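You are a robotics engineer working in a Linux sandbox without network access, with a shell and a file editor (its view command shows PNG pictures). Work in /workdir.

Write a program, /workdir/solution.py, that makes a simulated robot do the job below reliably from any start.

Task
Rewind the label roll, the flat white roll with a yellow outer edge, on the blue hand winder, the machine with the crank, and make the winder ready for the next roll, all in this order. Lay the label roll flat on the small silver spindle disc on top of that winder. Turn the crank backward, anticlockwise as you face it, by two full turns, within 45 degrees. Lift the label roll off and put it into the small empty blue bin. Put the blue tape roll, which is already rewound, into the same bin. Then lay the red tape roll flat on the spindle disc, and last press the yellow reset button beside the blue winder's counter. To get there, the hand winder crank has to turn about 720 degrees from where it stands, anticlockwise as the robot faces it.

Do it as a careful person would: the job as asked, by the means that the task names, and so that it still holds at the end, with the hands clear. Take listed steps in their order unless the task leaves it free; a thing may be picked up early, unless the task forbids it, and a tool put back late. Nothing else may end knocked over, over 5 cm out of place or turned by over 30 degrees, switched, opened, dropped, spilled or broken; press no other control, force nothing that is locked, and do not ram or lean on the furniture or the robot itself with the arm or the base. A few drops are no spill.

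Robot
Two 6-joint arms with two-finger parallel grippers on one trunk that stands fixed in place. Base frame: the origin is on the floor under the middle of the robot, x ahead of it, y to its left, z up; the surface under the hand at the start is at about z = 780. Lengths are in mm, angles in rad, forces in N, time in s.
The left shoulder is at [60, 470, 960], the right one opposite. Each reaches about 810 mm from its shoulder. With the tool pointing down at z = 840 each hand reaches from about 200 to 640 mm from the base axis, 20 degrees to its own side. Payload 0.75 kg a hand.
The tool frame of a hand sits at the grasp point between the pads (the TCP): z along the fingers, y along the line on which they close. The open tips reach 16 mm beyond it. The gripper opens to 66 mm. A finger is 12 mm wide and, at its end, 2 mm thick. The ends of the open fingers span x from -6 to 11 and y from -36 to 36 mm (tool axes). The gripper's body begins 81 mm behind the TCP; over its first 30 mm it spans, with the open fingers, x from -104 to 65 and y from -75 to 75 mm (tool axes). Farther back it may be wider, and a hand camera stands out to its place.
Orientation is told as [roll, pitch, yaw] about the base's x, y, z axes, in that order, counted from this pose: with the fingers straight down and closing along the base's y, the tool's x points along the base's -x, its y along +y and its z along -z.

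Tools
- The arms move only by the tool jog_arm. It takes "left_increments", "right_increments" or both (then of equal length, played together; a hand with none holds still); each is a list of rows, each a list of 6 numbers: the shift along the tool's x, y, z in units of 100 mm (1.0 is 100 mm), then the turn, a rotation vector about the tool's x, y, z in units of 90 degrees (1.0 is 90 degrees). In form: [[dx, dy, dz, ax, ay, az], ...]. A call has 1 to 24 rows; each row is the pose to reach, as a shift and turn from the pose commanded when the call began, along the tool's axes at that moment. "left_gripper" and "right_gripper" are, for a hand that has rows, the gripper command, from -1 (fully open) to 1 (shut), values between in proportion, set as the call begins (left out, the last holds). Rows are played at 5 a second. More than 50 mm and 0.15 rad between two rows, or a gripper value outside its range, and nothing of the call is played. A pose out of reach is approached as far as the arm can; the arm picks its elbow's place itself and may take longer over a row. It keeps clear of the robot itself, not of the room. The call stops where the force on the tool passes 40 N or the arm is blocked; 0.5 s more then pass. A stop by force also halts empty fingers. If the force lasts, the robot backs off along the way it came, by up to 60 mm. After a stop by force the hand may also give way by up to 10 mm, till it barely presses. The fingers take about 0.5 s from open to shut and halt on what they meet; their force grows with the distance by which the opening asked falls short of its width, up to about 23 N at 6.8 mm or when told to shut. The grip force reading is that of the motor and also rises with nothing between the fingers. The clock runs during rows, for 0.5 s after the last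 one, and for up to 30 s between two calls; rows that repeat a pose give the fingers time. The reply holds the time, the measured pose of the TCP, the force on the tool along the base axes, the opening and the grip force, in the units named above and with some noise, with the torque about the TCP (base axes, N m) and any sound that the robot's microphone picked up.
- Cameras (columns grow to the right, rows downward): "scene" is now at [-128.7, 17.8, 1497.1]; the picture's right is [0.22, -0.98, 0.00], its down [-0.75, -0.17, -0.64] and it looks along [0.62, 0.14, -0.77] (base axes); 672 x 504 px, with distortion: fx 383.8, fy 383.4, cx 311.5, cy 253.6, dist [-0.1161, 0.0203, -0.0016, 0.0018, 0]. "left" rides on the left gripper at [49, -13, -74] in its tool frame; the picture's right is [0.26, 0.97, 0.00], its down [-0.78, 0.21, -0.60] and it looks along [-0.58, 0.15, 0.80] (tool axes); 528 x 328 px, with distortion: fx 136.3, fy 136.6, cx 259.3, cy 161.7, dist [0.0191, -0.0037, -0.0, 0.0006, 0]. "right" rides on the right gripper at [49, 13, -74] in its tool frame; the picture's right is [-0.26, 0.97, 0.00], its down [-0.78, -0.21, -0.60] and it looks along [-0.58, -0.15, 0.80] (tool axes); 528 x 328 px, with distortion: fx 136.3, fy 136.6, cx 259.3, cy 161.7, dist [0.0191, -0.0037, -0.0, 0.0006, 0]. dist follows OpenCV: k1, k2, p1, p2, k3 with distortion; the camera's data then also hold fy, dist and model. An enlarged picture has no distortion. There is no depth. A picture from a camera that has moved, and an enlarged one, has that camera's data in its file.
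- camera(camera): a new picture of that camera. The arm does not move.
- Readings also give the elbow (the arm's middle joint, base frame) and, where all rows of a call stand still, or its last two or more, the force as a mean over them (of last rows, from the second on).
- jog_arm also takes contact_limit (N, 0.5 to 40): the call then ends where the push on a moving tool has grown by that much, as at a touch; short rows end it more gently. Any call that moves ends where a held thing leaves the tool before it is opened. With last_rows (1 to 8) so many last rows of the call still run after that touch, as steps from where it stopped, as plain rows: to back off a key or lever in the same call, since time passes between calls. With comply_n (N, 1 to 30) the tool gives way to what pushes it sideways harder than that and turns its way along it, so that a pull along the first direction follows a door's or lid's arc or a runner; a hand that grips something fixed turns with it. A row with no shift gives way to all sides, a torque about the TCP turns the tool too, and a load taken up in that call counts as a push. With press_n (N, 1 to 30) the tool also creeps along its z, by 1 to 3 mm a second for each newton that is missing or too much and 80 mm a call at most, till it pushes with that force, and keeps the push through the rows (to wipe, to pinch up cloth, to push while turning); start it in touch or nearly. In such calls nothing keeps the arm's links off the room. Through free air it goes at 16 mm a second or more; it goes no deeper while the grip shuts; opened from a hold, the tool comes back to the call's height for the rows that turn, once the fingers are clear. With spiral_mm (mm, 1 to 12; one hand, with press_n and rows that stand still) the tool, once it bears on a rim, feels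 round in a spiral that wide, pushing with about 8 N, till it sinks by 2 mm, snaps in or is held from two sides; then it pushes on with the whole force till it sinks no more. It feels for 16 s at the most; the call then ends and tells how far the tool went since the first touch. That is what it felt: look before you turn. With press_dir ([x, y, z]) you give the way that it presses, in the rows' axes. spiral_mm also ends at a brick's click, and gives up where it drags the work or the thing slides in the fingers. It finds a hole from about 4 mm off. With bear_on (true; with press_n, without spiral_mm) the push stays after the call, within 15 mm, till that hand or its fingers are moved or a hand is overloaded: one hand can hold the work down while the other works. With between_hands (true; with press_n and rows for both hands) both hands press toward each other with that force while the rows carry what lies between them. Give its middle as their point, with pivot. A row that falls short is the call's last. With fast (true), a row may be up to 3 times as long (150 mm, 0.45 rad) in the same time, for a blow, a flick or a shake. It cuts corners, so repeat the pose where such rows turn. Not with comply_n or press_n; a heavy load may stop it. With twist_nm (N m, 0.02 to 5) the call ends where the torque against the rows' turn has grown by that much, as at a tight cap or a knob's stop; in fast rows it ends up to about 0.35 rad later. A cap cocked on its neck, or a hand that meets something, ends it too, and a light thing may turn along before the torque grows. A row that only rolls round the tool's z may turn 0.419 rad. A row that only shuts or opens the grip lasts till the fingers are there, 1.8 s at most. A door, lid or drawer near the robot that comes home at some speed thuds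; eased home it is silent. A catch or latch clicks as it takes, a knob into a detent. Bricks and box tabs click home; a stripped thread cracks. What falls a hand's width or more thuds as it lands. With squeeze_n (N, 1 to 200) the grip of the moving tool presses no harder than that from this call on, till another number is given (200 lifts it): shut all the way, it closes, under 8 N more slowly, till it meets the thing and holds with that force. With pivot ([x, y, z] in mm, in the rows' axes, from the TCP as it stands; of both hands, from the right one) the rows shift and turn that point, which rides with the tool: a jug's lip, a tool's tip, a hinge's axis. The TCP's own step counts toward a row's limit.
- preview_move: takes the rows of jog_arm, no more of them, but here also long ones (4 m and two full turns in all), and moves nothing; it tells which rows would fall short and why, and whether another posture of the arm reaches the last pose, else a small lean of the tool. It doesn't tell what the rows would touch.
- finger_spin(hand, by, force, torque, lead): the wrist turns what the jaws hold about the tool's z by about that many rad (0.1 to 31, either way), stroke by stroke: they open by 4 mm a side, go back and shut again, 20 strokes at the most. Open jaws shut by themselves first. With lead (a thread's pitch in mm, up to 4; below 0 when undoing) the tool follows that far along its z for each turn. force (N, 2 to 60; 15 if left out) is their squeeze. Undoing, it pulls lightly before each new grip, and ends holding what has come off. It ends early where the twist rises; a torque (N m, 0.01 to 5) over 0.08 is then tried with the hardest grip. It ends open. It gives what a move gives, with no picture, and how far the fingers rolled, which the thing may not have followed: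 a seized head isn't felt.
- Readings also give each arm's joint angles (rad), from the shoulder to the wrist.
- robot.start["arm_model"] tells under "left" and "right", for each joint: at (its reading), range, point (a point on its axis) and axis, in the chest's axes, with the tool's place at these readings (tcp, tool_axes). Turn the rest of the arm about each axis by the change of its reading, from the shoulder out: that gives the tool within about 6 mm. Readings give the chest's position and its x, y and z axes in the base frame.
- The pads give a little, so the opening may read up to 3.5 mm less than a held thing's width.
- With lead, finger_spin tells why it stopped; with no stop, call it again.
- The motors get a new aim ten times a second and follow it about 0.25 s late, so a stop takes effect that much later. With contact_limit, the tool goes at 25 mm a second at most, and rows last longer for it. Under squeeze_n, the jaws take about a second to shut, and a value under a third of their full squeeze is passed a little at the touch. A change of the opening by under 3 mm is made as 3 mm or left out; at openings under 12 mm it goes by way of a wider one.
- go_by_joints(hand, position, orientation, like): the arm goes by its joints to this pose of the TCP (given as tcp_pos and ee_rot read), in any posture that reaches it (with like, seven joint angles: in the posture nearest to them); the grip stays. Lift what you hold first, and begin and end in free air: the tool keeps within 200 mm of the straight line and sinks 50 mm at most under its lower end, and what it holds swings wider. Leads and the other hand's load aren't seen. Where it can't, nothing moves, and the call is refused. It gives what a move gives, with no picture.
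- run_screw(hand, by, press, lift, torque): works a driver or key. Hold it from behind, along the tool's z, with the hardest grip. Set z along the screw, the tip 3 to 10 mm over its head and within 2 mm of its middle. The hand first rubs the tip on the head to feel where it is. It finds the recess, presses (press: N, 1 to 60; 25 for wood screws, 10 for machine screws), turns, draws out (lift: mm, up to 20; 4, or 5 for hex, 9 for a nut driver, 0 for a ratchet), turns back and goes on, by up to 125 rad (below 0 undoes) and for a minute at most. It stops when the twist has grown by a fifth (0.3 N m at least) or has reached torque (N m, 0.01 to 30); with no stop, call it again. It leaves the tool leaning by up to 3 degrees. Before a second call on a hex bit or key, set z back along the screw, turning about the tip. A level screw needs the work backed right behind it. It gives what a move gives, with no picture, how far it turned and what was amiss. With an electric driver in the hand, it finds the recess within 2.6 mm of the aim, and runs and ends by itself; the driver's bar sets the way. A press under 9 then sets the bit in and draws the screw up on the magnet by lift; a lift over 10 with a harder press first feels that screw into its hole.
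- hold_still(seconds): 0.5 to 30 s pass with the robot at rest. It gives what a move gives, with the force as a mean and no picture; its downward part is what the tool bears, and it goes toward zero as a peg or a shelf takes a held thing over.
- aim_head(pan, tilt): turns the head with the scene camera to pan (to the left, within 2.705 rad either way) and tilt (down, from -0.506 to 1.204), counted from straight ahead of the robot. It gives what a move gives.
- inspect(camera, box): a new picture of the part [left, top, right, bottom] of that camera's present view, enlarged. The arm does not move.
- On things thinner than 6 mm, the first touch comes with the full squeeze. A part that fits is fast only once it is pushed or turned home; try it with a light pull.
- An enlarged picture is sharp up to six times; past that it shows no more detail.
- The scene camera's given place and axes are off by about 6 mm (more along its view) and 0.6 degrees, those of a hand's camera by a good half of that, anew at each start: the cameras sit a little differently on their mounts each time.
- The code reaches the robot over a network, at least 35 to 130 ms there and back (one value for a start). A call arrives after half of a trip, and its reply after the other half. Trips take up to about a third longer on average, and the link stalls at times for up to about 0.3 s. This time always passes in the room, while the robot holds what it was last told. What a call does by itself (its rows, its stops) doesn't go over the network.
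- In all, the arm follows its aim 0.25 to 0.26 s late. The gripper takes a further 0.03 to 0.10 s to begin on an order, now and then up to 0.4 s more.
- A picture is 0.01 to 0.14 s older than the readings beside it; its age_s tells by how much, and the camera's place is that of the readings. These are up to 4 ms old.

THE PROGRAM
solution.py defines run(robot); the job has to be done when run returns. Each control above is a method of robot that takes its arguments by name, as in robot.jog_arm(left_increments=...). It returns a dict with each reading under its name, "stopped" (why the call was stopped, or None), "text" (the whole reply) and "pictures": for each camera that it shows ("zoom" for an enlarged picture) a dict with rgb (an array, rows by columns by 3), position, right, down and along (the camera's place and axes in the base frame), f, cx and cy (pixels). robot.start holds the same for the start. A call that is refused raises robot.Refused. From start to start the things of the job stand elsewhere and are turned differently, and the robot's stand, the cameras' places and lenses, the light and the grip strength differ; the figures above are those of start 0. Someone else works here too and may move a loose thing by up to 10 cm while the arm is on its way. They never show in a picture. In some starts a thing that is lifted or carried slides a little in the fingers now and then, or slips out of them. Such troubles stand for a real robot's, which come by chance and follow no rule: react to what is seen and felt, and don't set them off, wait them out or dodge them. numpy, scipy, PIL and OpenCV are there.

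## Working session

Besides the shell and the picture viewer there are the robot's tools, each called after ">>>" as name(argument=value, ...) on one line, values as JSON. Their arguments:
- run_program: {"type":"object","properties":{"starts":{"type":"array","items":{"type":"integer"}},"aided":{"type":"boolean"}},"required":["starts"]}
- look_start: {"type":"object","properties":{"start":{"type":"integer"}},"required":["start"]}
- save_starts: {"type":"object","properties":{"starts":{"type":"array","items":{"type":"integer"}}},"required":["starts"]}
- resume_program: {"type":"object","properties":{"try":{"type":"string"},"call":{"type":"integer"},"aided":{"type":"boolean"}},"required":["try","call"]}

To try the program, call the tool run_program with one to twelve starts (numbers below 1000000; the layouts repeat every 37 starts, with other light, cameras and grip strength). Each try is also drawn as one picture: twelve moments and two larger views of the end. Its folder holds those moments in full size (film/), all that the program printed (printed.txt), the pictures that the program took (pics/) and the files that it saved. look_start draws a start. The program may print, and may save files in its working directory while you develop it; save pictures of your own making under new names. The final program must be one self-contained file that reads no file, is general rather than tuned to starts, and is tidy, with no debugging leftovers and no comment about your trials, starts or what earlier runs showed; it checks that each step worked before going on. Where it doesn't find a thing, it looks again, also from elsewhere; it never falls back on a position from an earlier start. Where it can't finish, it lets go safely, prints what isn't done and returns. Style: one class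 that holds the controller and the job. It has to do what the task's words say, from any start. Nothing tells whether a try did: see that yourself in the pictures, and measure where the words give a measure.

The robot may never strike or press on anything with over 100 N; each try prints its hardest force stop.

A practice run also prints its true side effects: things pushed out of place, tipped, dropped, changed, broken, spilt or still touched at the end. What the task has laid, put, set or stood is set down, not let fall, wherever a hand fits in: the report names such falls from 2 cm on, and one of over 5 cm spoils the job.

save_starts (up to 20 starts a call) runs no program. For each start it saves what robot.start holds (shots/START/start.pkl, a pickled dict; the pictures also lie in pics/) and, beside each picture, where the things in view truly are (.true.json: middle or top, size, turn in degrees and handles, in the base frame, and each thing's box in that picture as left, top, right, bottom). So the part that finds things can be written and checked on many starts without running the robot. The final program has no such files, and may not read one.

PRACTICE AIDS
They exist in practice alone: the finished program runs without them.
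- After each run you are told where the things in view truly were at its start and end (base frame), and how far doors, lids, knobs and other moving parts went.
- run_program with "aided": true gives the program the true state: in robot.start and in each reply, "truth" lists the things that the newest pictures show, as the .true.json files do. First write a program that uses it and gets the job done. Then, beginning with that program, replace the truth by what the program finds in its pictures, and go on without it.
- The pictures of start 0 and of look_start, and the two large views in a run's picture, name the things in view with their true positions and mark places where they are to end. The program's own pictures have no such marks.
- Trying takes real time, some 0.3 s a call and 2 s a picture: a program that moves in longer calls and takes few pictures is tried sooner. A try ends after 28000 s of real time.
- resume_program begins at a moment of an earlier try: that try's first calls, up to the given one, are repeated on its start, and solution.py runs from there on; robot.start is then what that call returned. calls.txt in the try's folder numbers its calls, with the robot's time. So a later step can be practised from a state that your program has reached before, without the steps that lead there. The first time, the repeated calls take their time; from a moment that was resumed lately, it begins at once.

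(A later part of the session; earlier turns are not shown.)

```bash
cd /workdir && sed -n 900,1489p job.py
```

```text
                return found
        for hand, x, y in LOOKOUTS:
            if not self.holds(hand):
                self.set_gap(hand, FULL_GAP)
                self.travel(hand, compose(self.winder, Pose(np.array([x, y, 190.0]), FINGERS_DOWN)))
                found = find(self.picture(hand))
                self.park(hand)
                if found:
                    return found
        return None

    def survey(self):
        """Parks the hands and finds the bin, the rolls and the litter anew."""
        for hand in HANDS:
            self.park(hand)
            stray = self.shift[hand] - self.usual_shift  # a moved thing may have misled the hand
            self.shift[hand] = self.usual_shift + unit(stray) * min(np.linalg.norm(stray), 18)
        if self.surveyed is self.reply:
            return
        shot = self.zoom(to_base(self.winder, grid((BENCH[0][0], 230), (-640, 130), (0, 60))))
        found = self.find_bin(shot) or self.first_found(self.find_bin)
        if found is None:
            raise Retry("the bin is not in sight")
        known = {name: compose(compose(found, inverse(self.bin)), pose) if self.in_bin(pose.p) else pose
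                 for name, pose in self.rolls.items()}
        self.bin, self.rolls = found, {}
        for name, roll in ROLLS.items():
            if self.load and self.load.name == name:
                continue
            last = [known[name]] if name in known else []
            pose, merit = self.find_roll(shot, name, self.resting_places(roll), LYING, last)
            screened = last and (self.in_bin(last[0].p) or self.hidden_share(name, last[0]) > 0.3)
            if merit > (0.6 if screened else 0.5):
                self.rolls[name] = pose
            elif screened:
                self.rolls[name] = last[0]
        self.litter = []
        self.litter = self.find_litter(shot)
        self.surveyed = self.reply

    def seek(self, name):
        """Looks from other places for a roll that the survey has missed."""
        def find(shot):
            pose, merit = self.find_roll(shot, name, self.resting_places(ROLLS[name]), 2 * LYING)
            return pose if merit > 0.5 else None

        pose = self.first_found(find)
        if pose is None:
            raise Retry(f"the {name} is not in sight")
        self.rolls[name] = pose
        self.litter = [s for s in self.litter if np.linalg.norm(s.p - pose.p) > ROLLS[name].radius + 15]

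    def lies(self, name, goal):
        """Whether a roll is known to lie in the bin, or flat on the disc."""
        pose = self.rolls.get(name)
        if pose is None or goal == "bin":
            return pose is not None and self.in_bin(pose.p)
        offset = to_local(self.winder, pose.p) - DISC - Z * ROLLS[name].height / 2
        return np.linalg.norm(offset[:2]) < 15 and abs(offset[2]) < 8 and lean_of(pose) < 10 * DEG

    # ------------------------------------------------------------------- the hands' own sight

    def calibrate_camera(self, hand):
        """Learns from the open fingers in its picture how a hand's camera is mounted."""
        self.set_gap(hand, FULL_GAP)
        shot, tool = self.picture(hand), self.pose(hand)
        shot["mask"][:] = 1
        model = finger_model(self.gap(hand))
        seen, score = self.locate(shot, lambda pose, eye: (placed(model, pose), []), tool,
                                  np.array([4, 4, 4] + [0.4 * DEG] * 3))
        if score[0] > 0.6:
            self.mount[hand] = compose(compose(inverse(seen), tool), self.mount[hand])

    def correct(self, hand, seen, known):
        """A thing at known showed at seen: the hand is out by as much."""
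        true, read = compose(compose(known, inverse(seen)), self.pose(hand)), self.reading(hand)
        self.shift[hand], self.twist[hand] = true.p - read.p, read.R.T @ true.R

    def load_solids(self, hand):
        if not self.holds(hand):
            return []
        solid = roll_solid(ROLLS[self.load.name], compose(self.pose(hand), inverse(self.load.grip)))
        return [solid._replace(half=solid.half + 3, bore=0.0)]

    def look(self, hand):
        """A picture from a hand's camera; it also measures how a held roll hangs in the fingers."""
        shot, tool = self.picture(hand), self.pose(hand)
        if self.holds(hand):
            seen, score = self.locate(shot, self.roll_builder(self.load.name),
                                      compose(tool, inverse(self.load.grip)),
                                      np.array([4, 4, 4, 7 * DEG, 7 * DEG, 0]))
            if score[0] > 0.35:
                self.load = self.load._replace(grip=compose(inverse(seen), tool))
        return shot

    def sight(self, shot, hand, build, pose, doubt, wide=True):
        """Where a large thing shows in a hand's picture, and how well it fits there."""
        others = self.load_solids(hand) + [roll_solid(ROLLS[n], p) for n, p in self.rolls.items()]
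        pivot = Pose(self.pose(hand).p, np.eye(3))  # the hand's errors turn about the hand
        offset = compose(inverse(pivot), pose)
        seen, score = self.locate(shot, lambda at, eye: build(compose(at, offset), eye), pivot,
                                  doubt, others, wide)
        return compose(seen, offset), score[0]

    def surprise(self, hand, seen, known, doubt):
        """The hand's error that would explain a sighting, in parts of the doubt."""
        error, p = compose(known, inverse(seen)), self.pose(hand).p
        return np.r_[to_base(error, p) - p, turn_of(error.R)] / doubt

    def sight_well(self, hand, shot, build, known, doubt, rivals=()):
        """Corrects a hand by a large thing at a known place, unless that has been moved."""
        def merit(fit):
            squares = self.surprise(hand, fit[0], known, doubt) ** 2
            return fit[1] - PRIOR * (min(squares[:2].sum(), 16) + squares[2:].sum())

        starts = [(known, k * doubt) for k in (0.7, 1, 1, 1.6)] + [(rival, doubt) for rival in rivals]
        seen, score = max((self.sight(shot, hand, build, *start) for start in starts), key=merit)
        if score < 0.4 or np.abs(self.surprise(hand, seen, known, doubt)).max() > 4.5:
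            raise Retry(f"the {hand} camera does not show what it should")
        self.correct(hand, seen, known)

    def still_there(self, hand, build, pose):
        """Whether a large thing shows where it just has; if so it trims the hand's place."""
        seen, score = self.sight(self.look(hand), hand, build, pose, NEAR / 2, wide=False)
        if score > 0.35:
            self.correct(hand, seen, pose)
        return score > 0.35

    def vantage(self, hand, shot, hover, build, pose):
        """The tool's pose near hover from which its camera best tells where it is by a large thing."""
        steps = np.arange(-90, 91, 30)
        offsets = grid(steps, steps, (0, 40))
        views = Pose(hover.p + offsets, np.tile(hover.R, (len(offsets), 1, 1)))
        cost = 0.1 * self.costs(hand, views, self.outline(hand), self.solids(), 0 * Z)
        cost += 0.012 * np.linalg.norm(offsets, axis=1)
        weight = np.diag((1.5 * FAR) ** -2.0)
        for i, p in enumerate(views.p):
            into_shot = compose(self.pose(hand), inverse(Pose(p, hover.R)))
            model, solids = build(compose(into_shot, pose), shot["frame"].p)
            edges = self.visible(shot, model, solids + self.load_solids(hand)).edges
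            J = self.slopes(shot, edges, to_base(into_shot, hover.p))[2] / (2 * EDGE_DOUBT)
            cost[i] += np.sqrt(np.trace(np.linalg.inv(J.T @ J + weight)[:3, :3]))
        return Pose(views.p[cost.argmin()], hover.R)

    def sight_winder(self, hand, doubt):
        build = partial(self.build_winder, crank=self.crank)
        self.sight_well(hand, self.look(hand), build, self.winder, doubt)

    def sight_bin(self, hand, doubt):
        """The bin may have been moved, so rival places for it are tried too."""
        shot, steps = self.look(hand), np.arange(-110, 111, 7)
        model = bin_model()
        rim = placed(Model(model.edges[model.edges[:, 2] > 38], model.probes[:0]), self.bin._replace(p=0))
        rivals = self.sweep(shot, rim, self.bin.p + grid(steps, steps, [0]), np.arange(-24, 25, 6) * DEG, 3, 25)
        self.sight_well(hand, shot, self.build_bin, self.bin, doubt, [Pose(p, R @ self.bin.R) for p, R in rivals])

    def sight_crank(self, hand):
        """Finds the hand's place and the crank's angle together."""
        shot, fits, angle = self.look(hand), {}, self.crank
        for offsets in ((0, -10, 10), (-5, 5), (-2.5, 2.5)):
            for crank in angle + np.array(offsets) * DEG:
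                fits[crank] = self.sight(shot, hand, partial(self.build_winder, crank=crank), self.winder, NEAR)
            angle = max(fits, key=lambda crank: fits[crank][1])
        seen, score = fits[angle]
        if score < 0.45:
            raise Retry("the crank is not where it should be")
        self.crank = angle
        self.correct(hand, seen, self.winder)

    def see_roll(self, hand, name, span):
        """Where a roll shows in a hand's camera, up to about span from its known place."""
        known, steps = self.rolls[name], np.arange(-span, span + 1, 5)
        places = known.p + grid(steps, steps, (-12, 0, 12))
        doubt = np.array([5, 5, 5, 3 * DEG, 3 * DEG, 0])
        seen, merit = self.find_roll(self.picture(hand), name, places, doubt, [known], 2)
        if merit < 0.4:
            del self.rolls[name]
            raise Retry(f"the {name} is not where it was")
        return Pose(seen.p, align(known.R[:, 2], seen.R[:, 2]) @ known.R)

    def sight_roll(self, hand, name, span):
        """Small differences are the hand's own errors; beyond them the roll has been moved."""
        known, seen = self.rolls[name], self.see_roll(hand, name, span)
        offset = (seen.p - known.p) * [1, 1, 0]
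        moved = unit(offset) * max(np.linalg.norm(offset) - 18, 0)
        self.rolls[name] = Pose(known.p + moved, known.R)
        self.correct(hand, seen, self.rolls[name])
        if np.linalg.norm(moved) > 20:
            raise Retry(f"the {name} has been moved")

    # ------------------------------------------------------------------------------ planning

    def costs(self, hand, poses, points, solids, way_in=HOVER * Z):
        """What speaks against each of many tool poses: reach, wrist and nearness to things."""
        cost = np.zeros(len(poses.p))
        for p in (poses.p, poses.p + way_in):
            q, reach = self.joints(hand, self.as_read(hand, Pose(p, poses.R)))
            cost += (excess(reach, 545, 25) + excess(reach, 575, 7) + excess(reach, REACH - 5, 2)
                     + excess(-reach, -260, 20)
                     + excess(-q[:, 4], -0.55, 0.25) + excess(-q[:, 4], -0.28, 0.02)
                     + excess(q[:, 4], 1.9, 0.05) + excess(np.abs(q[:, 3]), 0.5, 0.8)
                     + excess(np.abs(q[:, 3]), 1.4, 0.05) + excess(np.abs(q[:, 5]), 0.6, 1.2)
                     + excess(np.abs(q[:, 5]), 2.3, 0.05))
        fair = np.flatnonzero(cost < TOO_COSTLY)
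        if len(fair):
            cloud = spread(Pose(poses.p[fair], poses.R[fair]), points)
            wanted = 6 + np.clip(-points[:, 2] / 6, 0, 14)  # more room away from the fingertips
            room = np.minimum(clearance(cloud, solids, 20), cloud[..., 2] - TABLE + 2)
            lack = ((wanted - room) / wanted).max(1)
            cost[fair] += excess(lack, 0, 0.4) + excess(lack, 0.85, 0.04)
        return cost

    def best_yaw(self, hand, grip, place, gap, solids):
        """The least cost of a grip on a roll at this place, and the roll's frame for it."""
        frames = Pose(place.p, place.R @ about(Z, YAWS))
        cost = self.costs(hand, compose(frames, grip), hand_points(gap), solids)
        return cost.min(), Pose(place.p, frames.R[cost.argmin()])

    def tilt_cost(self, place, tilt):
        """A hand that is tilted far sees little of the bin under it."""
        return (tilt / 0.8) ** 2 + excess(tilt, 25 * DEG, 8 * DEG) * self.in_bin(place.p)

    def grip_costs(self, name, place):
        roll, solids = ROLLS[name], self.solids(but=name)
        return np.array([self.best_yaw(hand, wall_grip(roll, tilt, side), place, open_gap(roll), solids)[0]
                         + self.tilt_cost(place, tilt) for hand, tilt, side in GRIPS])

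    def goal_places(self, name, goal):
        """Where a roll may be laid. In the bin the first goes to the back, the second beside it."""
        roll = ROLLS[name]
        if goal == "disc":
            return [Pose(to_base(self.winder, DISC + Z * roll.height / 2), np.eye(3))]
        inside = [(to_local(self.bin, pose.p), ROLLS[n].radius) for n, pose in self.rolls.items()
                  if n != name and self.in_bin(pose.p)]
        back, side = roll.radius - 94, 60 - roll.radius
        spots = grid(np.arange(back, 83 - roll.radius, 2), (-side, side), [BIN_FLOOR + roll.height / 2])
        room = np.full(len(spots), 4.0)
        for p, radius in inside:
            room = np.minimum(room, np.linalg.norm((spots - p)[:, :2], axis=1) - radius - roll.radius)
        good = spots[room > room.max() - 1.5]
        return [Pose(to_base(self.bin, good[good[:, 1] == y][0]), np.eye(3)) for y in np.unique(good[:, 1])]

    def relay_places(self, name):
        """Free places on the bench, where one hand can leave a roll for another grip."""
        roll = ROLLS[name]
        spots = to_base(self.winder, grid(np.arange(BENCH[0][0] + 85, 200, 10), np.arange(-500, 60, 10), [0]))
        room = clearance(spots[:, None] + np.outer([5, 35, 66], Z), self.solids(but=name), 130).min(1)
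        far = np.max([np.linalg.norm(spots - self.shoulder[hand], axis=1) for hand in HANDS], 0)
        score = np.minimum(room - roll.radius, 50) - 0.25 * far
        score[room < roll.radius + 12] = -np.inf
        places = []
        while len(places) < 10 and np.isfinite(score.max()):
            best = score.argmax()
            place = Pose(spots[best] + Z * roll.height / 2, np.eye(3))
            places.append((place, excess(roll.radius + 35 - room[best], 0, 8)
                           + 20 * self.hidden_share(name, place)))
            score[np.linalg.norm(spots - spots[best], axis=1) < 45] = -np.inf
        return places

    def destinations(self, name, goal):
        """Each place to take a roll to: its kind, pose, the cost after it and its grips' costs."""
        options = [(goal, place, 0.0, self.grip_costs(name, place)) for place in self.goal_places(name, goal)]
        direct = np.min([option[3] for option in options], 0)
        if not self.load and (direct + self.grip_costs(name, self.rolls[name])).min() < RELAY_COST:
            return options
        for place, cramped in self.relay_places(name):
            costs = self.grip_costs(name, place)
            options.append(("bench", place, RELAY_COST + cramped + (costs + direct).min(), costs))
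        return options

    # -------------------------------------------------------------------------- moving a roll
< truncated lines 272-277 >
...* TOO_COSTLY:
            raise Retry(f"there is no way to take the {name}")
        hand, tilt, side = GRIPS[total.argmin()]
        grip = wall_grip(roll, tilt, side)
        self.rolls[name] = self.best_yaw(hand, grip, self.rolls[name], open_gap(roll), self.solids(name))[1]
        self.set_gap(hand, open_gap(roll))
        self.travel(hand, raised(compose(self.rolls[name], grip), HOVER + 10))
        for span, height in ((110, roll.depth + 14), (30, 0)):
            self.sight_roll(hand, name, span)
            goal = compose(self.rolls[name], grip)
            self.move(hand, raised(goal, roll.depth + 14), within=2.5)
            self.move(hand, raised(goal, height), step=6, within=2.5)
        self.set_gap(hand, 0)
        del self.rolls[name]
        if not 6 < self.gap(hand) < roll.radius - roll.hole + 7:
            self.set_gap(hand, open_gap(roll))
            raise Retry(f"the grip missed the {name}")
        self.load = Load(hand, name, grip)
        self.move(hand, self.within_reach(hand, raised(goal, HOVER)), step=10)

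    def plan_put(self, options):
        """The best of these places for the held roll: its kind, its middle and the roll's frame."""
        hand, name, grip = self.load
        roll, solids, plans = ROLLS[name], self.solids(), []
        for kind, place, after, _ in options:
            for lean in np.array([0, -5, 5, -10, 10]) * DEG:
                leant = compose(Pose(Z * roll.radius * abs(lean), about(Y, lean)), grip)
                cost, frame = self.best_yaw(hand, leant, place, open_gap(roll) - 6, solids)
                cost += self.tilt_cost(place, lean_of(leant)) + (lean / 0.1) ** 2
                plans.append((cost + after, kind, frame, lean))
        cost, kind, frame, lean = min(plans, key=lambda plan: plan[0])
        if cost > 4 * TOO_COSTLY:
            raise Retry(f"there is no way to lay the {name} down")
        aside = 3.0 * np.sign(grip.p[1]) * (kind == "disc")  # keeps the inner finger off the pin
        return kind, frame.p, compose(frame, Pose(np.array([0, aside, roll.radius * abs(lean)]), about(Y, lean)))

    def put(self, options):
        """Takes the held roll to the best of these places and sets it down there."""
        hand, name, _ = self.load
        shot = self.look(hand)
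        kind, place, frame = self.plan_put(options)
        high, middle, low = DESCENTS[kind]
        entry = np.zeros(3)
        if kind == "bin":  # the roll passes the rim well clear of it, and then goes into its corner
            entry = self.bin.R @ [8, -0.6 * to_local(self.bin, frame.p)[1], 0]

        def above(height, aside=entry):
            return compose(Pose(frame.p + aside + height * Z, frame.R), self.load.grip)

        if kind == "bench":
            self.travel(hand, self.within_reach(hand, above(high)))
            self.look(hand)
        else:
            build, pose, sight = {"disc": (self.build_winder, self.winder, self.sight_winder),
                                  "bin": (self.build_bin, self.bin, self.sight_bin)}[kind]
            self.travel(hand, self.vantage(hand, shot, self.within_reach(hand, above(high)), build, pose))
            sight(hand, FAR)
            self.move(hand, self.within_reach(hand, above(high)))
            self.move(hand, above(middle), step=8, within=2.5)
            if not self.still_there(hand, build, pose):
                sight(hand, FAR)
        self.move(hand, above(middle), step=8, within=2.5)
        self.move(hand, above(low), step=8, within=2.5)
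        start = above(low, aside=0)
        if entry.any():
            self.move(hand, start, step=4, free=False)
        left_over = low - self.push(hand, start, -Z, low + 25, 7.0, 4.0)
        if not -22 < left_over < (35 if kind == "bin" else 14):
            raise Retry(f"the {name} does not come to rest where it should")
        self.release(place)

    def push(self, hand, start, direction, length, lag, stride, least=0.0):
        """Feels along a line till the tool trails by lag, and relaxes; gives how far it got.

        Short of the least distance it pushes on till the robot stops it.
        """
        got = 0.0
        for distance in np.arange(stride, length + lag, stride):
            try:
                self.move(hand, Pose(start.p + distance * direction, start.R), step=60, free=False)
            except Retry:
                if self.load and self.gap(hand) < 4:
                    raise
                return max(got, (self.pose(hand).p - start.p) @ direction)
            got = (self.pose(hand).p - start.p) @ direction
            if distance - got > lag and got > least:
                break
        self.relax(hand)
        return got

    def relax(self, hand):
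        """Takes the load off the arm without moving it."""
        self.follow(hand, self.joints_now(hand), 60, free=False)

    def release(self, place):
        hand, name, grip = self.load
        x, y, _ = compose(self.pose(hand), inverse(grip)).p
        self.set_gap(hand, self.gap(hand) + 14)
        self.load = None
        self.rolls[name] = Pose(np.array([x, y, place[2]]), np.eye(3))
        self.move_by(hand, 20 * Z, step=6)
        self.move(hand, self.within_reach(hand, raised(self.pose(hand), HOVER - 15)))

    def withdraw(self):
        """Takes both hands back from where a step went wrong."""
        self.surveyed = None
        if self.load and self.gap(self.load.hand) < 4:
            self.load = None
        for hand in HANDS:
            pose = self.pose(hand)
            if clearance(to_base(pose, hand_points(0)), self.solids()).min() < 25 or pose.p[2] < TABLE + 50:
                if not self.holds(hand):
                    self.set_gap(hand, max(self.gap(hand), 36))
                way = Z if self.holds(hand) else unit(Z * 0.5 - pose.R[:, 2])
                self.move(hand, self.within_reach(hand, Pose(pose.p + 40 * way, pose.R)), step=8)

    def bring(self, name, goal):
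        """One leg of a roll's way to the disc or the bin; true if it is there already."""
        self.survey()
        if self.load and self.load.name != name:
            self.set_aside()
            return False
        if not self.load and name not in self.rolls:
            self.seek(name)
        if self.lies(name, goal):
            return True
        options = self.destinations(name, goal)
        if not self.load:
            self.pick(name, options)
        self.put(options)
        return False

    def set_aside(self):
        """Lays the held roll on a free part of the bench."""
        self.put([("bench", place, cost, None) for place, cost in self.relay_places(self.load.name)])

    # ---------------------------------------------------------------------- crank and button

    def crank_pose(self, angle, lean, back=0.0):
        """The tool on the crank's handle, leaning sideways about it, or drawn back from it."""
        R = self.winder.R @ about(X, lean) @ tool_axes(0.0, CRANK_TILT)
        p = to_base(self.winder, handle_place(angle) + CRANK_GRIP * X)
        return Pose(p - (3 + back) * R[:, 2], R)

    def look_at_crank(self):
        """Reads the crank's angle in the scene camera, within half a turn of what it was."""
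        self.park("left")
        shot = self.zoom(to_base(self.winder, grid((-100, 0), (-80, 80), (10, 160))))
        eye, angles = to_local(self.winder, shot["frame"].p), self.crank + np.arange(-180, 180) * DEG
        scores = [self.match(shot, placed(crank_model(angle, eye), self.winder), self.winder.p,
                             np.zeros((1, 6)))[0] @ [1, 0.3] for angle in angles]
        if max(scores) < 0.45:
            raise Retry("the crank is not in sight")
        self.crank = angles[np.argmax(scores)]

    def stroke_end(self):
        """Strokes are quarter turns that end on the diagonals, where the hand has room."""
        goal = self.crank_goal
        way = np.sign(goal - self.crank)
        diagonal = (np.round((self.crank + way * 70 * DEG) / (np.pi / 2) - 0.5) + 0.5) * np.pi / 2
        return self.crank + way * min(abs(diagonal - self.crank), abs(goal - self.crank), 100 * DEG)

    def sweep_handle(self, hand, angles, leans, back, **options):
        path = [self.joints_for(hand, self.crank_pose(angle, lean, back))
                for angle, lean in zip(np.linspace(*angles, 13), np.linspace(*leans, 13))]
        self.follow(hand, path[1:], **options)

    def stroke(self, hand, end, lean):
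        """Turns the held crank, and learns on the way where its circle truly runs."""
        angles = np.linspace(self.crank, end, 4)
        leans = lean + self.crank - angles
        for i in range(3):
            self.crank = angles[i + 1]
            self.sweep_handle(hand, angles[i:i + 2], leans[i:i + 2], 0, step=13, free=False)
            error = self.pose(hand).p - self.crank_pose(self.crank, leans[i + 1]).p
            along = self.winder.R @ [0, np.cos(self.crank), -np.sin(self.crank)]
            self.shift[hand] = self.shift[hand] - error + along * (error @ along)
        self.relax(hand)

    def wind(self):
        """Turns the crank toward its goal; true if it is there already.

        The handle is fixed to its crank, so the hand turns with it and grips anew for each stroke.
        """
        hand, goal, lean = "left", self.crank_goal, None
        if not self.bring("label roll", "disc"):
            return False
        self.look_at_crank()
        if abs(goal - self.crank) < 12 * DEG:
            return True
        self.set_gap(hand, CRANK_GAP)
        for _ in range(14):
            if abs(goal - self.crank) < 8 * DEG:
                break
            end = self.stroke_end()
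            before, lean = lean, (end - self.crank) / 2
            if before is None:
                self.travel(hand, self.crank_pose(self.crank, lean, 60))
                self.sight_winder(hand, FAR)
                self.move(hand, self.crank_pose(self.crank, lean, CRANK_BACK))
            else:
                self.sweep_handle(hand, (self.crank, self.crank), (-before, lean), CRANK_BACK, step=20)
            self.sight_crank(hand)
            end = self.crank + np.clip(end - self.crank, -100 * DEG, 100 * DEG)
            self.move(hand, self.crank_pose(self.crank, lean), step=8, within=3)
            self.set_gap(hand, 0)
            if not 10 < self.gap(hand) < 26:
                raise Retry("the grip missed the crank's handle")
            start = self.crank
            self.stroke(hand, end, lean)
            lean = end - start - lean
            self.set_gap(hand, CRANK_GAP)
            self.move_by(hand, -CRANK_BACK * self.pose(hand).R[:, 2], step=10)
        self.move_by(hand, -20 * self.pose(hand).R[:, 2])
        return False

    def press_reset(self):
        """Presses the button with the shut fingertips; true if it was felt to go home."""
        hand, inward = "left", self.winder.R[:, 0]
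        stances = grid(np.arange(-40, 21, 10), (55, 62, 69, 76)) * DEG
        R = np.array([self.winder.R @ tool_axes(yaw, tilt) for yaw, tilt in stances])
        p = to_base(self.winder, BUTTON + Z) - R @ NOSE
        cost = sum(self.costs(hand, Pose(p - back * inward, R), hand_points(gap), self.solids(), -30 * inward)
                   for back, gap in ((10, 0), (35, FULL_GAP)))
        best = np.argmin(cost + 8 * (1 - R[:, :, 2] @ inward))

        def before_button(distance, height=0.0):
            return Pose(p[best] - distance * inward + height * Z, R[best])

        self.set_gap(hand, FULL_GAP)
        self.travel(hand, before_button(60, 30))
        self.sight_winder(hand, FAR)
        self.move(hand, before_button(25), step=10, within=3)
        self.sight_winder(hand, NEAR)
        self.set_gap(hand, 0)
        self.move(hand, before_button(8), step=8, within=2)
        travel = self.push(hand, before_button(8), inward, 8 + BUTTON_TRAVEL + 6, 4.0, 2.5, 11.0) - 8
        self.move(hand, before_button(50), step=10)
        return 2 < travel < BUTTON_TRAVEL + 4.5

    # ------------------------------------------------------------------------------- the job

    def get_ready(self):
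        """Clears the view, finds the winder and learns the errors of the hands."""
        for hand in HANDS:
            self.restate_aim(hand, self.reading(hand))
            self.park(hand)
            self.calibrate_camera(hand)
        for self.pan in (0.12, 0.5, -0.3):
            self.face(self.pan)
            self.winder = self.find_winder()
            if self.winder:
                break
        else:
            raise Retry("the winder is not in sight")
        self.look_at_crank()
        self.crank_goal = self.crank + 4 * np.pi
        self.survey()
        self.travel("left", compose(self.winder, Pose(np.array([-150.0, -40, 190]), tool_axes(-0.15, 30 * DEG))))
        self.sight_winder("left", 1.7 * FAR)
        self.shift["right"] = self.usual_shift = 0.6 * self.shift["left"]  # the scene camera's share
        return True

    def all_in_place(self):
        """True if all rolls are where they are to end; else one of them is moved on."""
        return all(self.bring(name, goal) for name, goal in END_PLACES.items())

    def finish(self):
        return self.all_in_place() and self.press_reset() and self.all_in_place()

    def persist(self, step, tries=12):
        """Repeats a step, with a new look each time, till it reports that it is done."""
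        troubled = False
        for _ in range(tries):
            try:
                if troubled:
                    troubled = False
                    self.withdraw()
                if step():
                    return True
            except (Retry, self.robot.Refused) as why:
                troubled = True
                print(f"A step went wrong: {why}")
        return False

    def let_go(self):
        """Lays down what is held and takes the hands clear."""
        self.withdraw()
        if self.load:
            self.set_aside()
        for hand in HANDS:
            self.set_gap(hand, FULL_GAP)
            self.park(hand)
        return True

    def run(self):
        steps = [("find the winder and the bin", self.get_ready),
                 ("lay the label roll on the disc", partial(self.bring, "label roll", "disc")),
                 ("turn the crank back by two turns", self.wind),
                 ("put the label roll into the bin", partial(self.bring, "label roll", "bin")),
                 ("put the blue tape roll into the bin", partial(self.bring, "blue tape roll", "bin")),
                 ("lay the red tape roll on the disc", partial(self.bring, "red tape roll", "disc")),
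                 ("press the reset button", self.finish)]
        while steps and self.persist(steps[0][1]):
            steps.pop(0)
        if steps:
            self.persist(self.let_go, tries=4)
            print("Not done: " + "; ".join(title for title, _ in steps) + ".")
        else:
            print("The job is done.")


def run(robot):
    WinderJob(robot).run()
```

```bash
cd /workdir && sed -n 1168,1180p job.py && cat dbg.py && cat lg.py && cat bins.py && cat off.py && cat ed.py
```

```text
        return options

    # -------------------------------------------------------------------------- moving a roll

    def pick(self, name, options):
        roll = ROLLS[name]
        onward = np.min([after + costs for _, _, after, costs in options], 0)
        total = self.grip_costs(name, self.rolls[name]) + onward
        if total.min() > 2 * TOO_COSTLY:
            raise Retry(f"there is no way to take the {name}")
        hand, tilt, side = GRIPS[total.argmin()]
        grip = wall_grip(roll, tilt, side)
        self.rolls[name] = self.best_yaw(hand, grip, self.rolls[name], open_gap(roll), self.solids(name))[1]
"""dev wrapper: logs to log.txt, overlays to ov/, raw shots to shots.pkl"""
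import os,sys,time,pickle,traceback,json
import numpy as np,cv2
import job
from job import *
np.set_printoptions(precision=1,suppress=True,linewidth=220)
def f(a,n=1): return '['+' '.join(f'{v:.{n}f}' for v in np.ravel(a))+']'
class Spy:
    def __init__(s,r,o): s._r=r; s._o=o; s.start=r.start; s.Refused=r.Refused; s.n=0; s.truth={}
    def __getattr__(s,k):
        fn=getattr(s._r,k)
        def g(**kw):
            s.n+=1; r=fn(**kw)
            for t in r.get('truth') or []:
                if t['name'].startswith('hand winder') and 'now' in t: s.truth[t['name']]=t['now']
            snd=[l for l in r.get('text','').split('\n') if any(w in l for w in('sound','heard','click','thud'))]
            if snd or r.get('stopped'): s._o.log('REPLY',k,str(snd)[:150],(r.get('stopped') or '')[:80])
            s.last=r; return r
        return g
class Dbg(WinderJob):
    def __init__(s,robot):
        s.out=open('log.txt','w'); s.k=0; os.makedirs('ov',exist_ok=True); os.makedirs('raw',exist_ok=True); s.t0=time.process_time(); s.ov=None; s.depth=0
        super().__init__(Spy(robot,s))
    def log(s,*a): print(f"c{s.robot.n} t{s.reply.get('t',0):.0f}",' '*s.depth,*a,file=s.out,flush=True)
    def flush(s):
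        if s.ov is not None: cv2.imwrite(f'ov/{s.k:03d}.jpg',s.ov)
    def picture(s,camera,region=None):
        s.flush(); sh=super().picture(camera,region); s.k+=1; sh['k']=s.k; sh['cam']=camera
        s.ov=cv2.resize(sh['rgb'][...,::-1],None,fx=2,fy=2,interpolation=cv2.INTER_CUBIC)
        if camera in HANDS:
            cs,_=cv2.findContours((sh['mask']<.5).astype(np.uint8),cv2.RETR_LIST,cv2.CHAIN_APPROX_SIMPLE); cv2.drawContours(s.ov,[c*2 for c in cs],-1,(0,128,255),1)
        cv2.putText(s.ov,str(s.k),(5,30),0,1,(0,255,255),2)
        st={k:getattr(s,k) for k in('reply','aim','shift','twist','mount','load','winder','bin','crank','rolls','litter','shoulder','white','trim','pan','crank_goal','usual_shift')}
        st['reply']={k:v for k,v in st['reply'].items() if k not in('pictures','text')}
        raw={k:v for k,v in sh.items() if k not in('rgb','tone','edges','colours','mask')}
        raw['png']=cv2.imencode('.png',sh['rgb'])[1]; raw['mask']=cv2.imencode('.png',sh['mask'].astype(np.uint8))[1]
        pickle.dump((raw,st,s.robot.last.get('truth')),open(f'raw/{s.k:03d}.pkl','wb'))
        return sh
    def locate(s,shot,build,pose,doubt,others=(),wide=True):
        p,sc=super().locate(shot,build,pose,doubt,others,wide)
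        s.fits=getattr(s,'fits',[])+[(p,sc,shot,build,others)]
        return p,sc
    def correct(s,h,seen,known):
        a=s.pose(h); super().correct(h,seen,known); b=s.pose(h)
        s.log('corr',h[0],f(b.p-a.p),f(turn_of(b.R@a.R.T)/DEG),'shift',f(s.shift[h]),'tw',f(turn_of(s.twist[h])/DEG))
    def move(s,h,goal,step=15.,within=None,free=True):
        n=s.robot.n; super().move(h,goal,step,within,free); p=s.pose(h)
        s.log('move',h[0],f(goal.p,0),'err',f(p.p-goal.p),f'{np.linalg.norm(turn_of(p.R@goal.R.T))/DEG:.1f}d','n',s.robot.n-n,'F',f(s.reply[h+'_ft_force'],0))
    def sweep_handle(s,h,angles,leans,back,**k):
        super().sweep_handle(h,angles,leans,back,**k)
        if not back: s.log('sweep',f(np.array(angles)/DEG,0),'err',f(s.pose(h).p-s.crank_pose(angles[1],leans[1]).p),'F',f(s.reply[h+'_ft_force'],0))
    def travel(s,h,goal):
        super().travel(h,goal); p=s.pose(h); q,r=s.joints(h,s.reading(h))
        s.log('travel',h[0],f(goal.p,0),'err',f(p.p-goal.p),f'tilt {np.arccos(-goal.R[2,2])/DEG:.0f} q',f(q,2),f'r{r:.0f} trim',f(s.trim[h]*1000,0))
    def set_gap(s,h,g):
        super().set_gap(h,g); s.log('gap',h[0],f'{g:.0f} ->',s.gap(h))
    def look(s,h):
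        if not s.holds(h): return super().look(h)
        a=s.load.grip; s.fits=[]; r=super().look(h); b=s.load.grip
        s.drawbest(); s.fits=[x for x in s.fits]; d=compose(a,inverse(b)); s.log('load #%d'%s.k,f(s.fits[-1][1],2),'d',f(d.p),f(turn_of(d.R)/DEG),'grip',f(b.p),'gap',s.gap(s.load.hand)); s.fits=[]; return r
    def draw(s,shot,build,p,others=(),col=(0,255,0)):
        m,so=build(p,shot['frame'].p); m=s.visible(shot,m,[*so,*others])
        for q in s.project(shot,m.edges[:,:3]): cv2.circle(s.ov,tuple(((q+.5)*2).astype(int)),1,col,-1)
    def drawbest(s):
        if s.fits:
            p,sc,shot,build,others=max(s.fits,key=lambda x:x[1][0] if x[2]['cam']!='scene' and len(s.fits)!=3 else x[1].prod())
            if shot['k']==s.k: s.draw(shot,build,p,others,(0,255,0) if sc[0]>.45 else (255,0,255))
    def find_litter(s,shot):
        L=super().find_litter(shot)
        for t in L:
            for q in s.project(shot,circle(t.p,26,16)[:,:3]): cv2.circle(s.ov,tuple(((q+.5)*2).astype(int)),2,(0,0,255),-1)
        return L
def wrap(name,post=None,pre=None):
    def g(s,*a,**k):
        if pre: s.log(name,pre(s,*a))
        s.fits=[]; s.depth+=bool(pre)
        try: r=getattr(super(Dbg,s),name)(*a,**k)
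        except Exception as e:
            s.drawbest(); s.log(name,'#%d'%s.k,'EXC',repr(e)[:160],[f(x[1],2) for x in s.fits[-6:]]); raise
        finally: s.depth-=bool(pre)
        if post: s.drawbest(); s.log(name,'#%d'%s.k,post(s,r,*a))
        return r
    setattr(Dbg,name,g)
P=lambda p:'None' if p is None else f(p.p,0)+f(turn_of(p.R)/DEG,0)
best=lambda s:[f(x[1],2) for x in sorted(s.fits,key=lambda x:-x[1].prod())[:3]]
wrap('find_roll',lambda s,r,sh,n,*a:f'{n} {P(r[0])} {r[1]:.2f} {best(s)}')
wrap('find_bin',lambda s,r,*a:f'{P(r)} {best(s)}')
wrap('find_winder',lambda s,r,*a:f'{P(r)} {f(s.fits[-1][1],2)}')
cr=lambda s,r,*a:f'{s.crank/DEG:.0f} truth {s.robot.truth.get("hand winder crank")} {f([x[1][0] for x in s.fits],2)}'
wrap('look_at_crank',cr); wrap('sight_crank',cr)
wrap('sight_well',lambda s,r,*a:f([x[1][0] for x in s.fits],2))
wrap('still_there',lambda s,r,*a:f([x[1][0] for x in s.fits],2))
wrap('vantage',lambda s,r,h,sh,hov,*a:f(r.p-hov.p,0))
wrap('stroke',lambda s,r,h,*a:f'shift {f(s.shift[h])} F {f(s.reply[h+"_ft_force"],0)}')
wrap('calibrate_camera',lambda s,r,h:f'{f(s.mount[h].p)} {f(s.fits[-1][1],2)}')
wrap('push',lambda s,r,*a:f'got {r:.1f} of {a[3]:.0f} truth {s.robot.truth}')
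wrap('destinations',lambda s,r,*a:' '.join(f'{k}{f(p.p[:2],0)}{af:.0f}+{c[:len(c)//2].min():.0f}/{c[len(c)//2:].min():.0f}' for k,p,af,c in r))
for n in('bring','pick','put','wind','press_reset','withdraw','seek','let_go'): wrap(n,pre=lambda s,*a:' '.join(x for x in a if isinstance(x,str)))
def run(robot,fn=None):
    j=Dbg(robot)
    try: (fn or Dbg.run)(j)
    except Exception:
        j.log(traceback.format_exc()); print(traceback.format_exc()[-500:])
    j.flush(); j.log('end cpu',time.process_time()-j.t0)
import sys,re,glob
# lg.py run start from to [pattern-to-drop]
L=open(glob.glob(f'/workdir/runs/{sys.argv[1]}_start{sys.argv[2]}/log.txt')[0]).read().split('\n')
a,b=int(sys.argv[3]),int(sys.argv[4]); drop=sys.argv[5] if len(sys.argv)>5 else 'NOTHING'
for l in L:
    m=re.match(r'c(\d+) ',l)
    if m and a<=int(m[1])<=b and not re.search(drop,l):
        l=re.sub(r" \['\[.*","",l); l=re.sub(r' t\d+ +',' ',l); l=re.sub(r' truth \{.*','',l); print(l[:150])
import pickle,glob,sys,numpy as np
# true bin place over time, by picture
for d in sorted(glob.glob(f'runs/{sys.argv[1]}_start*'),key=lambda d:int(d.split('start')[1])):
    last=None;o=''
    for f in sorted(glob.glob(d+'/raw/*.pkl')):
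        raw,st,tr=pickle.load(open(f,'rb'))
        for t in tr or []:
            if t['name']=='wound bin':
                c=np.array(t['centre'][:2]+[t['yaw']])
                if last is not None and np.abs((c-last+180)%360-180).max()>1.5: o+=f" #{raw['k']}{raw['cam'][0]}{((c-last+180)%360-180).astype(int)}"
                last=c
    print(d.split('/')[1],o)
import pickle,glob,cv2,numpy as np
import job
from job import *
from mont import mont
np.set_printoptions(precision=2,suppress=True,linewidth=200)
class Rb:
    Refused=RuntimeError
def get(run,k):
    d=glob.glob(f'/workdir/runs/{run}*')[0] if not run.startswith('/') else run
    raw,st,truth=pickle.load(open(f'{d}/raw/{k:03d}.pkl','rb'))
    j=WinderJob.__new__(WinderJob); j.__dict__.update(st); j.random=np.random.default_rng(0); j.robot=Rb(); j.mount.setdefault('scene',ORIGIN); j.trim={h:np.zeros(6) for h in HANDS}
    sh=dict(raw); sh['rgb']=cv2.imdecode(raw['png'],1); sh['mask']=np.ones(sh['rgb'].shape[:2],np.float32)
    j.overview=getattr(j,'overview',sh); white=getattr(j,'white',np.ones(3))
    if sh['cam'] in HANDS:
        for fg in finger_points(j.gap(sh['cam'])): j.blank(sh,to_base(j.pose(sh['cam']),fg))
        white=np.median(sh['rgb'][sh['mask']==0],0)+10
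    j.add_maps(sh,white)
    j.picture=lambda *a,**k:dict(sh); j.zoom=lambda *a:dict(sh)
    return j,sh,truth
def draw(j,sh,pts,K=2,box=None,gamma=.7,col=(0,255,0),im=None):
    if im is None:
        im=cv2.resize(sh['rgb'][...,::-1],None,fx=K,fy=K,interpolation=cv2.INTER_CUBIC); im=(255*(im/255.)**gamma).astype(np.uint8)
    for q in j.project(sh,pts[:,:3]): cv2.circle(im,tuple(((q+.5)*K).astype(int)),1,col,-1)
    return im if box is None else im[box[1]*K:box[3]*K,box[0]*K:box[2]*K]
class Ed:
    def __init__(s,f='job.py'): s.f=f; s.s=open(f).read()
    def rep(s,a,b):
        assert s.s.count(a)==1,(s.s.count(a),a)
        s.s=s.s.replace(a,b)
    def cut(s,a,b,new):
        assert s.s.count(a)==1,(s.s.count(a),a)
        i=s.s.index(a); j=s.s.index(b,i+1); s.s=s.s[:i]+new+s.s[j:]
    def save(s): compile(s.s,s.f,'exec'); open(s.f,'w').write(s.s)
```

```bash
cd /workdir; ls; python3 bins.py 013
```

```text
__pycache__
bins.py
data.py
dbg.py
dev.py
e1.py
ed.py
fit0.py
fr.py
fr2.py
job.py
last.py
lg.py
meas.py
meas2.py
mont.py
off.py
pics
runs
shots
solution.py
start0
summ.py
t1.py
t10.py
t11.py
t12.py
t13.py
t14.py
t15.py
t16.py
t2.py
t3.py
t4.py
t5.py
t6.py
t7.py
t8.py
t9.py
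tab.py
v
013_start5  #44s[ 0 -3  0]
013_start6 
013_start7  #45s[  9 -47 -10] #51s[0 4 0]
013_start8 
013_start10  #49s[0 3 0]
013_start11 
013_start12 
013_start13 
013_start15 
013_start17 
013_start18  #34s[-19  12   6]
013_start19 
```

```bash
cd /workdir && grep -n "bring\|put\|vantage" runs/013_start18/log.txt | cut -c1-100 | head -30; ls runs/013_start18; ls runs/013_start18/film; cat t13.py
```

```text
16:c19 t22  bring label roll disc
36:c35 t46   put 
38:c36 t46    vantage #12 [0 -60 0]
59:c59 t74  bring label roll disc
66:c62 t78   bring label roll disc
165:c158 t253   bring label roll disc
172:c162 t256  bring label roll bin
187:c176 t276   put 
189:c177 t276    vantage #31 [0 0 0]
216:c200 t304  bring label roll bin
222:c203 t311  bring blue tape roll bin
237:c218 t332   put 
239:c219 t332    vantage #37 [60 30 0]
259:c236 t355  bring blue tape roll bin
265:c239 t359  bring red tape roll disc
280:c249 t376   put 
297:c266 t391  bring red tape roll disc
317:c281 t416   put 
319:c282 t416    vantage #48 [0 0 0]
339:c297 t435  bring red tape roll disc
345:c300 t439  bring label roll bin
346:c300 t439  bring blue tape roll bin
347:c300 t439  bring red tape roll disc
369:c316 t462  bring label roll bin
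375:c319 t468  bring blue tape roll bin
376:c319 t468  bring red tape roll disc
calls.txt
film
film.png
log.txt
ov
pics
printed.txt
raw
solution.py
00_0s.png
01_15s.png
02_43s.png
03_69s.png
04_97s.png
05_123s.png
06_151s.png
07_195s.png
08_247s.png
09_310s.png
10_384s.png
11_468s.png
from off import *
import sys
def truepose(j,sh,tr):
    """bin pose in the belief frame such that the held roll has its true place in the bin"""
    h=sh['cam']; B=[t for t in tr if t['name']=='wound bin'][0]; Bp=Pose(np.array(B['centre'][:2]+[780.]),about(Z,(B['yaw']-90)*DEG))
    bel=compose(j.pose(h),inverse(j.load.grip)).p
    R=min([t for t in tr if 'roll' in t['name'] and 'centre' in t],key=lambda t:np.linalg.norm(t['centre']-bel))
    return Pose(bel-Bp.R@to_local(Bp,np.array(R['centre'])),Bp.R),bel
if __name__=='__main__':
  ims=[]
  for a in sys.argv[1:]:
    r,s,k=a.split(':'); j,sh,tr=get(f'{r}_start{s}',int(k)); h=sh['cam']; j.look(h)
    P,bel=truepose(j,sh,tr); piv=Pose(bel,np.eye(3)); off=compose(inverse(piv),P); oth=j.load_solids(h)
    fits=[j.locate(sh,lambda at,eye:j.build_bin(compose(at,off),eye),piv,np.array([1,1,1,3*DEG,3*DEG,3*DEG]),oth) for _ in range(4)]
    at,sc=max(fits,key=lambda f:f[1][0]); print(a,at.p-bel,turn_of(at.R)/DEG,sc)
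    m,so=j.build_bin(compose(at,off),sh['frame'].p); m=j.visible(sh,m,so+oth)
    ims.append(draw(j,sh,m.edges,K=3,gamma=.6,col=(0,0,255))[:560,:1584])
  cv2.imwrite('v/a.png',np.vstack(ims))
```

```bash
cd /workdir && sed -n 172,216p runs/013_start18/log.txt | cut -c1-170; python3 - <<'E'
import cv2,numpy as np
d='runs/013_start18/ov/'
ims=[cv2.imread(d+f'{k:03d}.jpg') for k in (32,33,34)]
print([i.shape for i in ims])
ims[2]=cv2.resize(ims[2],(1056,792))
cv2.imwrite('v/a.png',np.vstack(ims[1:]))
E
```

```text
c162 t256  bring label roll bin
c162 t256   destinations #28 bin[310 -134]0+20/0 bin[310 -109]0+6/0 bench[351 11]15+0/0 bench[462 181]13+0/333 bench[442 231]13+0/1804 bench[413 271]13+0/3395 bench[492 1
c162 t256   pick label roll
c163 t261    gap l 39 -> 38.9
c164 t264    travel l [660 269 1031] err [-0.5 1.2 -3.5] tilt 38 q [-0.29 0.64 0.86 -0.16 0.99 0.26] r573 trim [-1 2 -9 1 6 -2]
c165 t264    find_roll #29 label roll [677 305 955][0 -0 -30] 0.85 ['[0.85 0.87]', '[0.85 0.87]', '[0.28 0.31]']
c165 t264    corr l [1.6 -4.1 1.8] [0.1 0.2 0.0] shift [-11.5 9.2 0.1] tw [-0.0 0.7 1.0]
c168 t268    move l [660 269 1002] err [-1.3 -0.4 -1.8] 0.4d n 3 F [-19 4 -8]
c169 t268    move l [660 269 1002] err [-1.1 -0.5 -0.4] 0.1d n 1 F [-21 5 -6]
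c170 t268    find_roll #30 label roll [678 301 957][0 -0 -0] 0.87 ['[0.87 0.92]', '[0.87 0.92]', '[-0.00 0.63]']
c170 t268    corr l [0.7 0.0 -0.3] [0.3 0.1 0.0] shift [-10.9 9.2 -0.2] tw [-0.1 1.0 1.1]
c171 t270    move l [660 269 1002] err [0.4 -0.5 0.5] 0.2d n 1 F [15 -6 -0]
c174 t273    move l [660 269 971] err [-0.7 0.9 -1.7] 0.4d n 3 F [-8 2 1]
c175 t274    gap l 0 -> 16.2
c176 t276    move l [660 269 1021] err [-0.2 -0.3 -5.2] 0.8d n 1 F [-1 2 -9]
c176 t276   put 
c177 t276    load #31 [0.72 0.93] d [1.8 2.5 2.3] [-0.4 -0.5 -0.0] grip [-1.7 -38.9 11.5] gap 16.2
c177 t276    vantage #31 [0 0 0]
c179 t284    travel l [279 -117 903] err [0.4 -0.8 0.2] tilt 28 q [-1.14 0.80 0.94 -0.24 0.96 0.50] r565 trim [-0 -5 2 -1 -5 0]
c180 t284    load #32 [0.78 0.92] d [-8.1 0.6 -0.5] [-0.1 -0.6 -0.0] grip [6.6 -39.6 11.9] gap 14.0
c180 t284    corr l [-4.6 2.3 -3.3] [3.7 -0.8 0.4] shift [-15.5 11.5 -3.5] tw [-1.0 4.7 1.2]
c180 t284    sight_well #32 [0.71 0.64 0.72 0.74 0.56 0.14]
c181 t286    move l [279 -126 902] err [1.3 -0.1 -0.8] 0.4d n 1 F [-12 25 -1]
c182 t288    move l [279 -126 891] err [1.3 0.1 0.7] 0.4d n 1 F [2 -6 6]
c183 t288    load #33 [0.77 0.89] d [-0.7 -1.1 0.3] [-0.2 0.0 -0.0] grip [7.3 -38.5 11.5] gap 14.0
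c183 t288    corr l [1.0 0.5 -0.4] [-0.1 0.1 -0.2] shift [-14.5 12.0 -3.8] tw [-0.8 4.7 1.3]
c183 t288    still_there #33 [0.73]
c184 t288    move l [280 -126 890] err [-0.9 0.4 -0.1] 0.3d n 1 F [-12 27 -2]
c185 t290    move l [280 -126 844] err [-1.2 -0.8 0.0] 0.1d n 1 F [-0 3 5]
c186 t292    move l [272 -119 844] err [2.7 -0.8 -0.5] 0.5d n 1 F [14 -27 -4]
c187 t292    move l [272 -119 840] err [2.9 -1.1 3.0] 0.6d n 1 F [9 -14 4]
c188 t293    move l [272 -119 836] err [2.7 -1.0 5.1] 0.9d n 1 F [6 -9 7]
c189 t294    move l [272 -119 832] err [1.6 0.2 4.6] 0.2d n 1 F [-4 12 6]
c190 t295    move l [272 -119 828] err [0.8 1.1 2.0] 0.2d n 1 F [-2 7 5]
c191 t296    move l [272 -119 824] err [1.1 0.7 2.1] 0.2d n 1 F [-3 8 6]
c192 t296    move l [272 -119 820] err [1.1 0.5 0.5] 0.4d n 1 F [-2 5 5]
c193 t297    move l [272 -119 816] err [1.2 0.2 0.8] 0.4d n 1 F [-1 5 5]
c194 t298    move l [272 -119 812] err [1.0 -0.2 1.1] 0.3d n 1 F [-2 3 6]
c195 t299    move l [272 -119 808] err [1.2 -1.5 4.6] 0.3d n 1 F [2 -5 7]
c196 t299    move l [272 -119 804] err [1.5 -2.3 8.0] 0.8d n 1 F [4 -5 8]
c197 t300    push #33 got 32.0 of 53 truth {'hand winder crank': -718.7, 'hand winder reset button': -0.0, 'hand winder spindle': -4312.4}
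c198 t302    gap l 28 -> 27.7
c199 t303    move l [276 -120 832] err [-1.3 1.0 -5.3] 0.7d n 1 F [-1 2 -9]
c200 t304    move l [274 -119 862] err [0.4 -0.4 -2.9] 0.0d n 1 F [0 2 -10]
c200 t304  bring label roll bin
[(656, 1056, 3), (656, 1056, 3), (1012, 1344, 3)]
```

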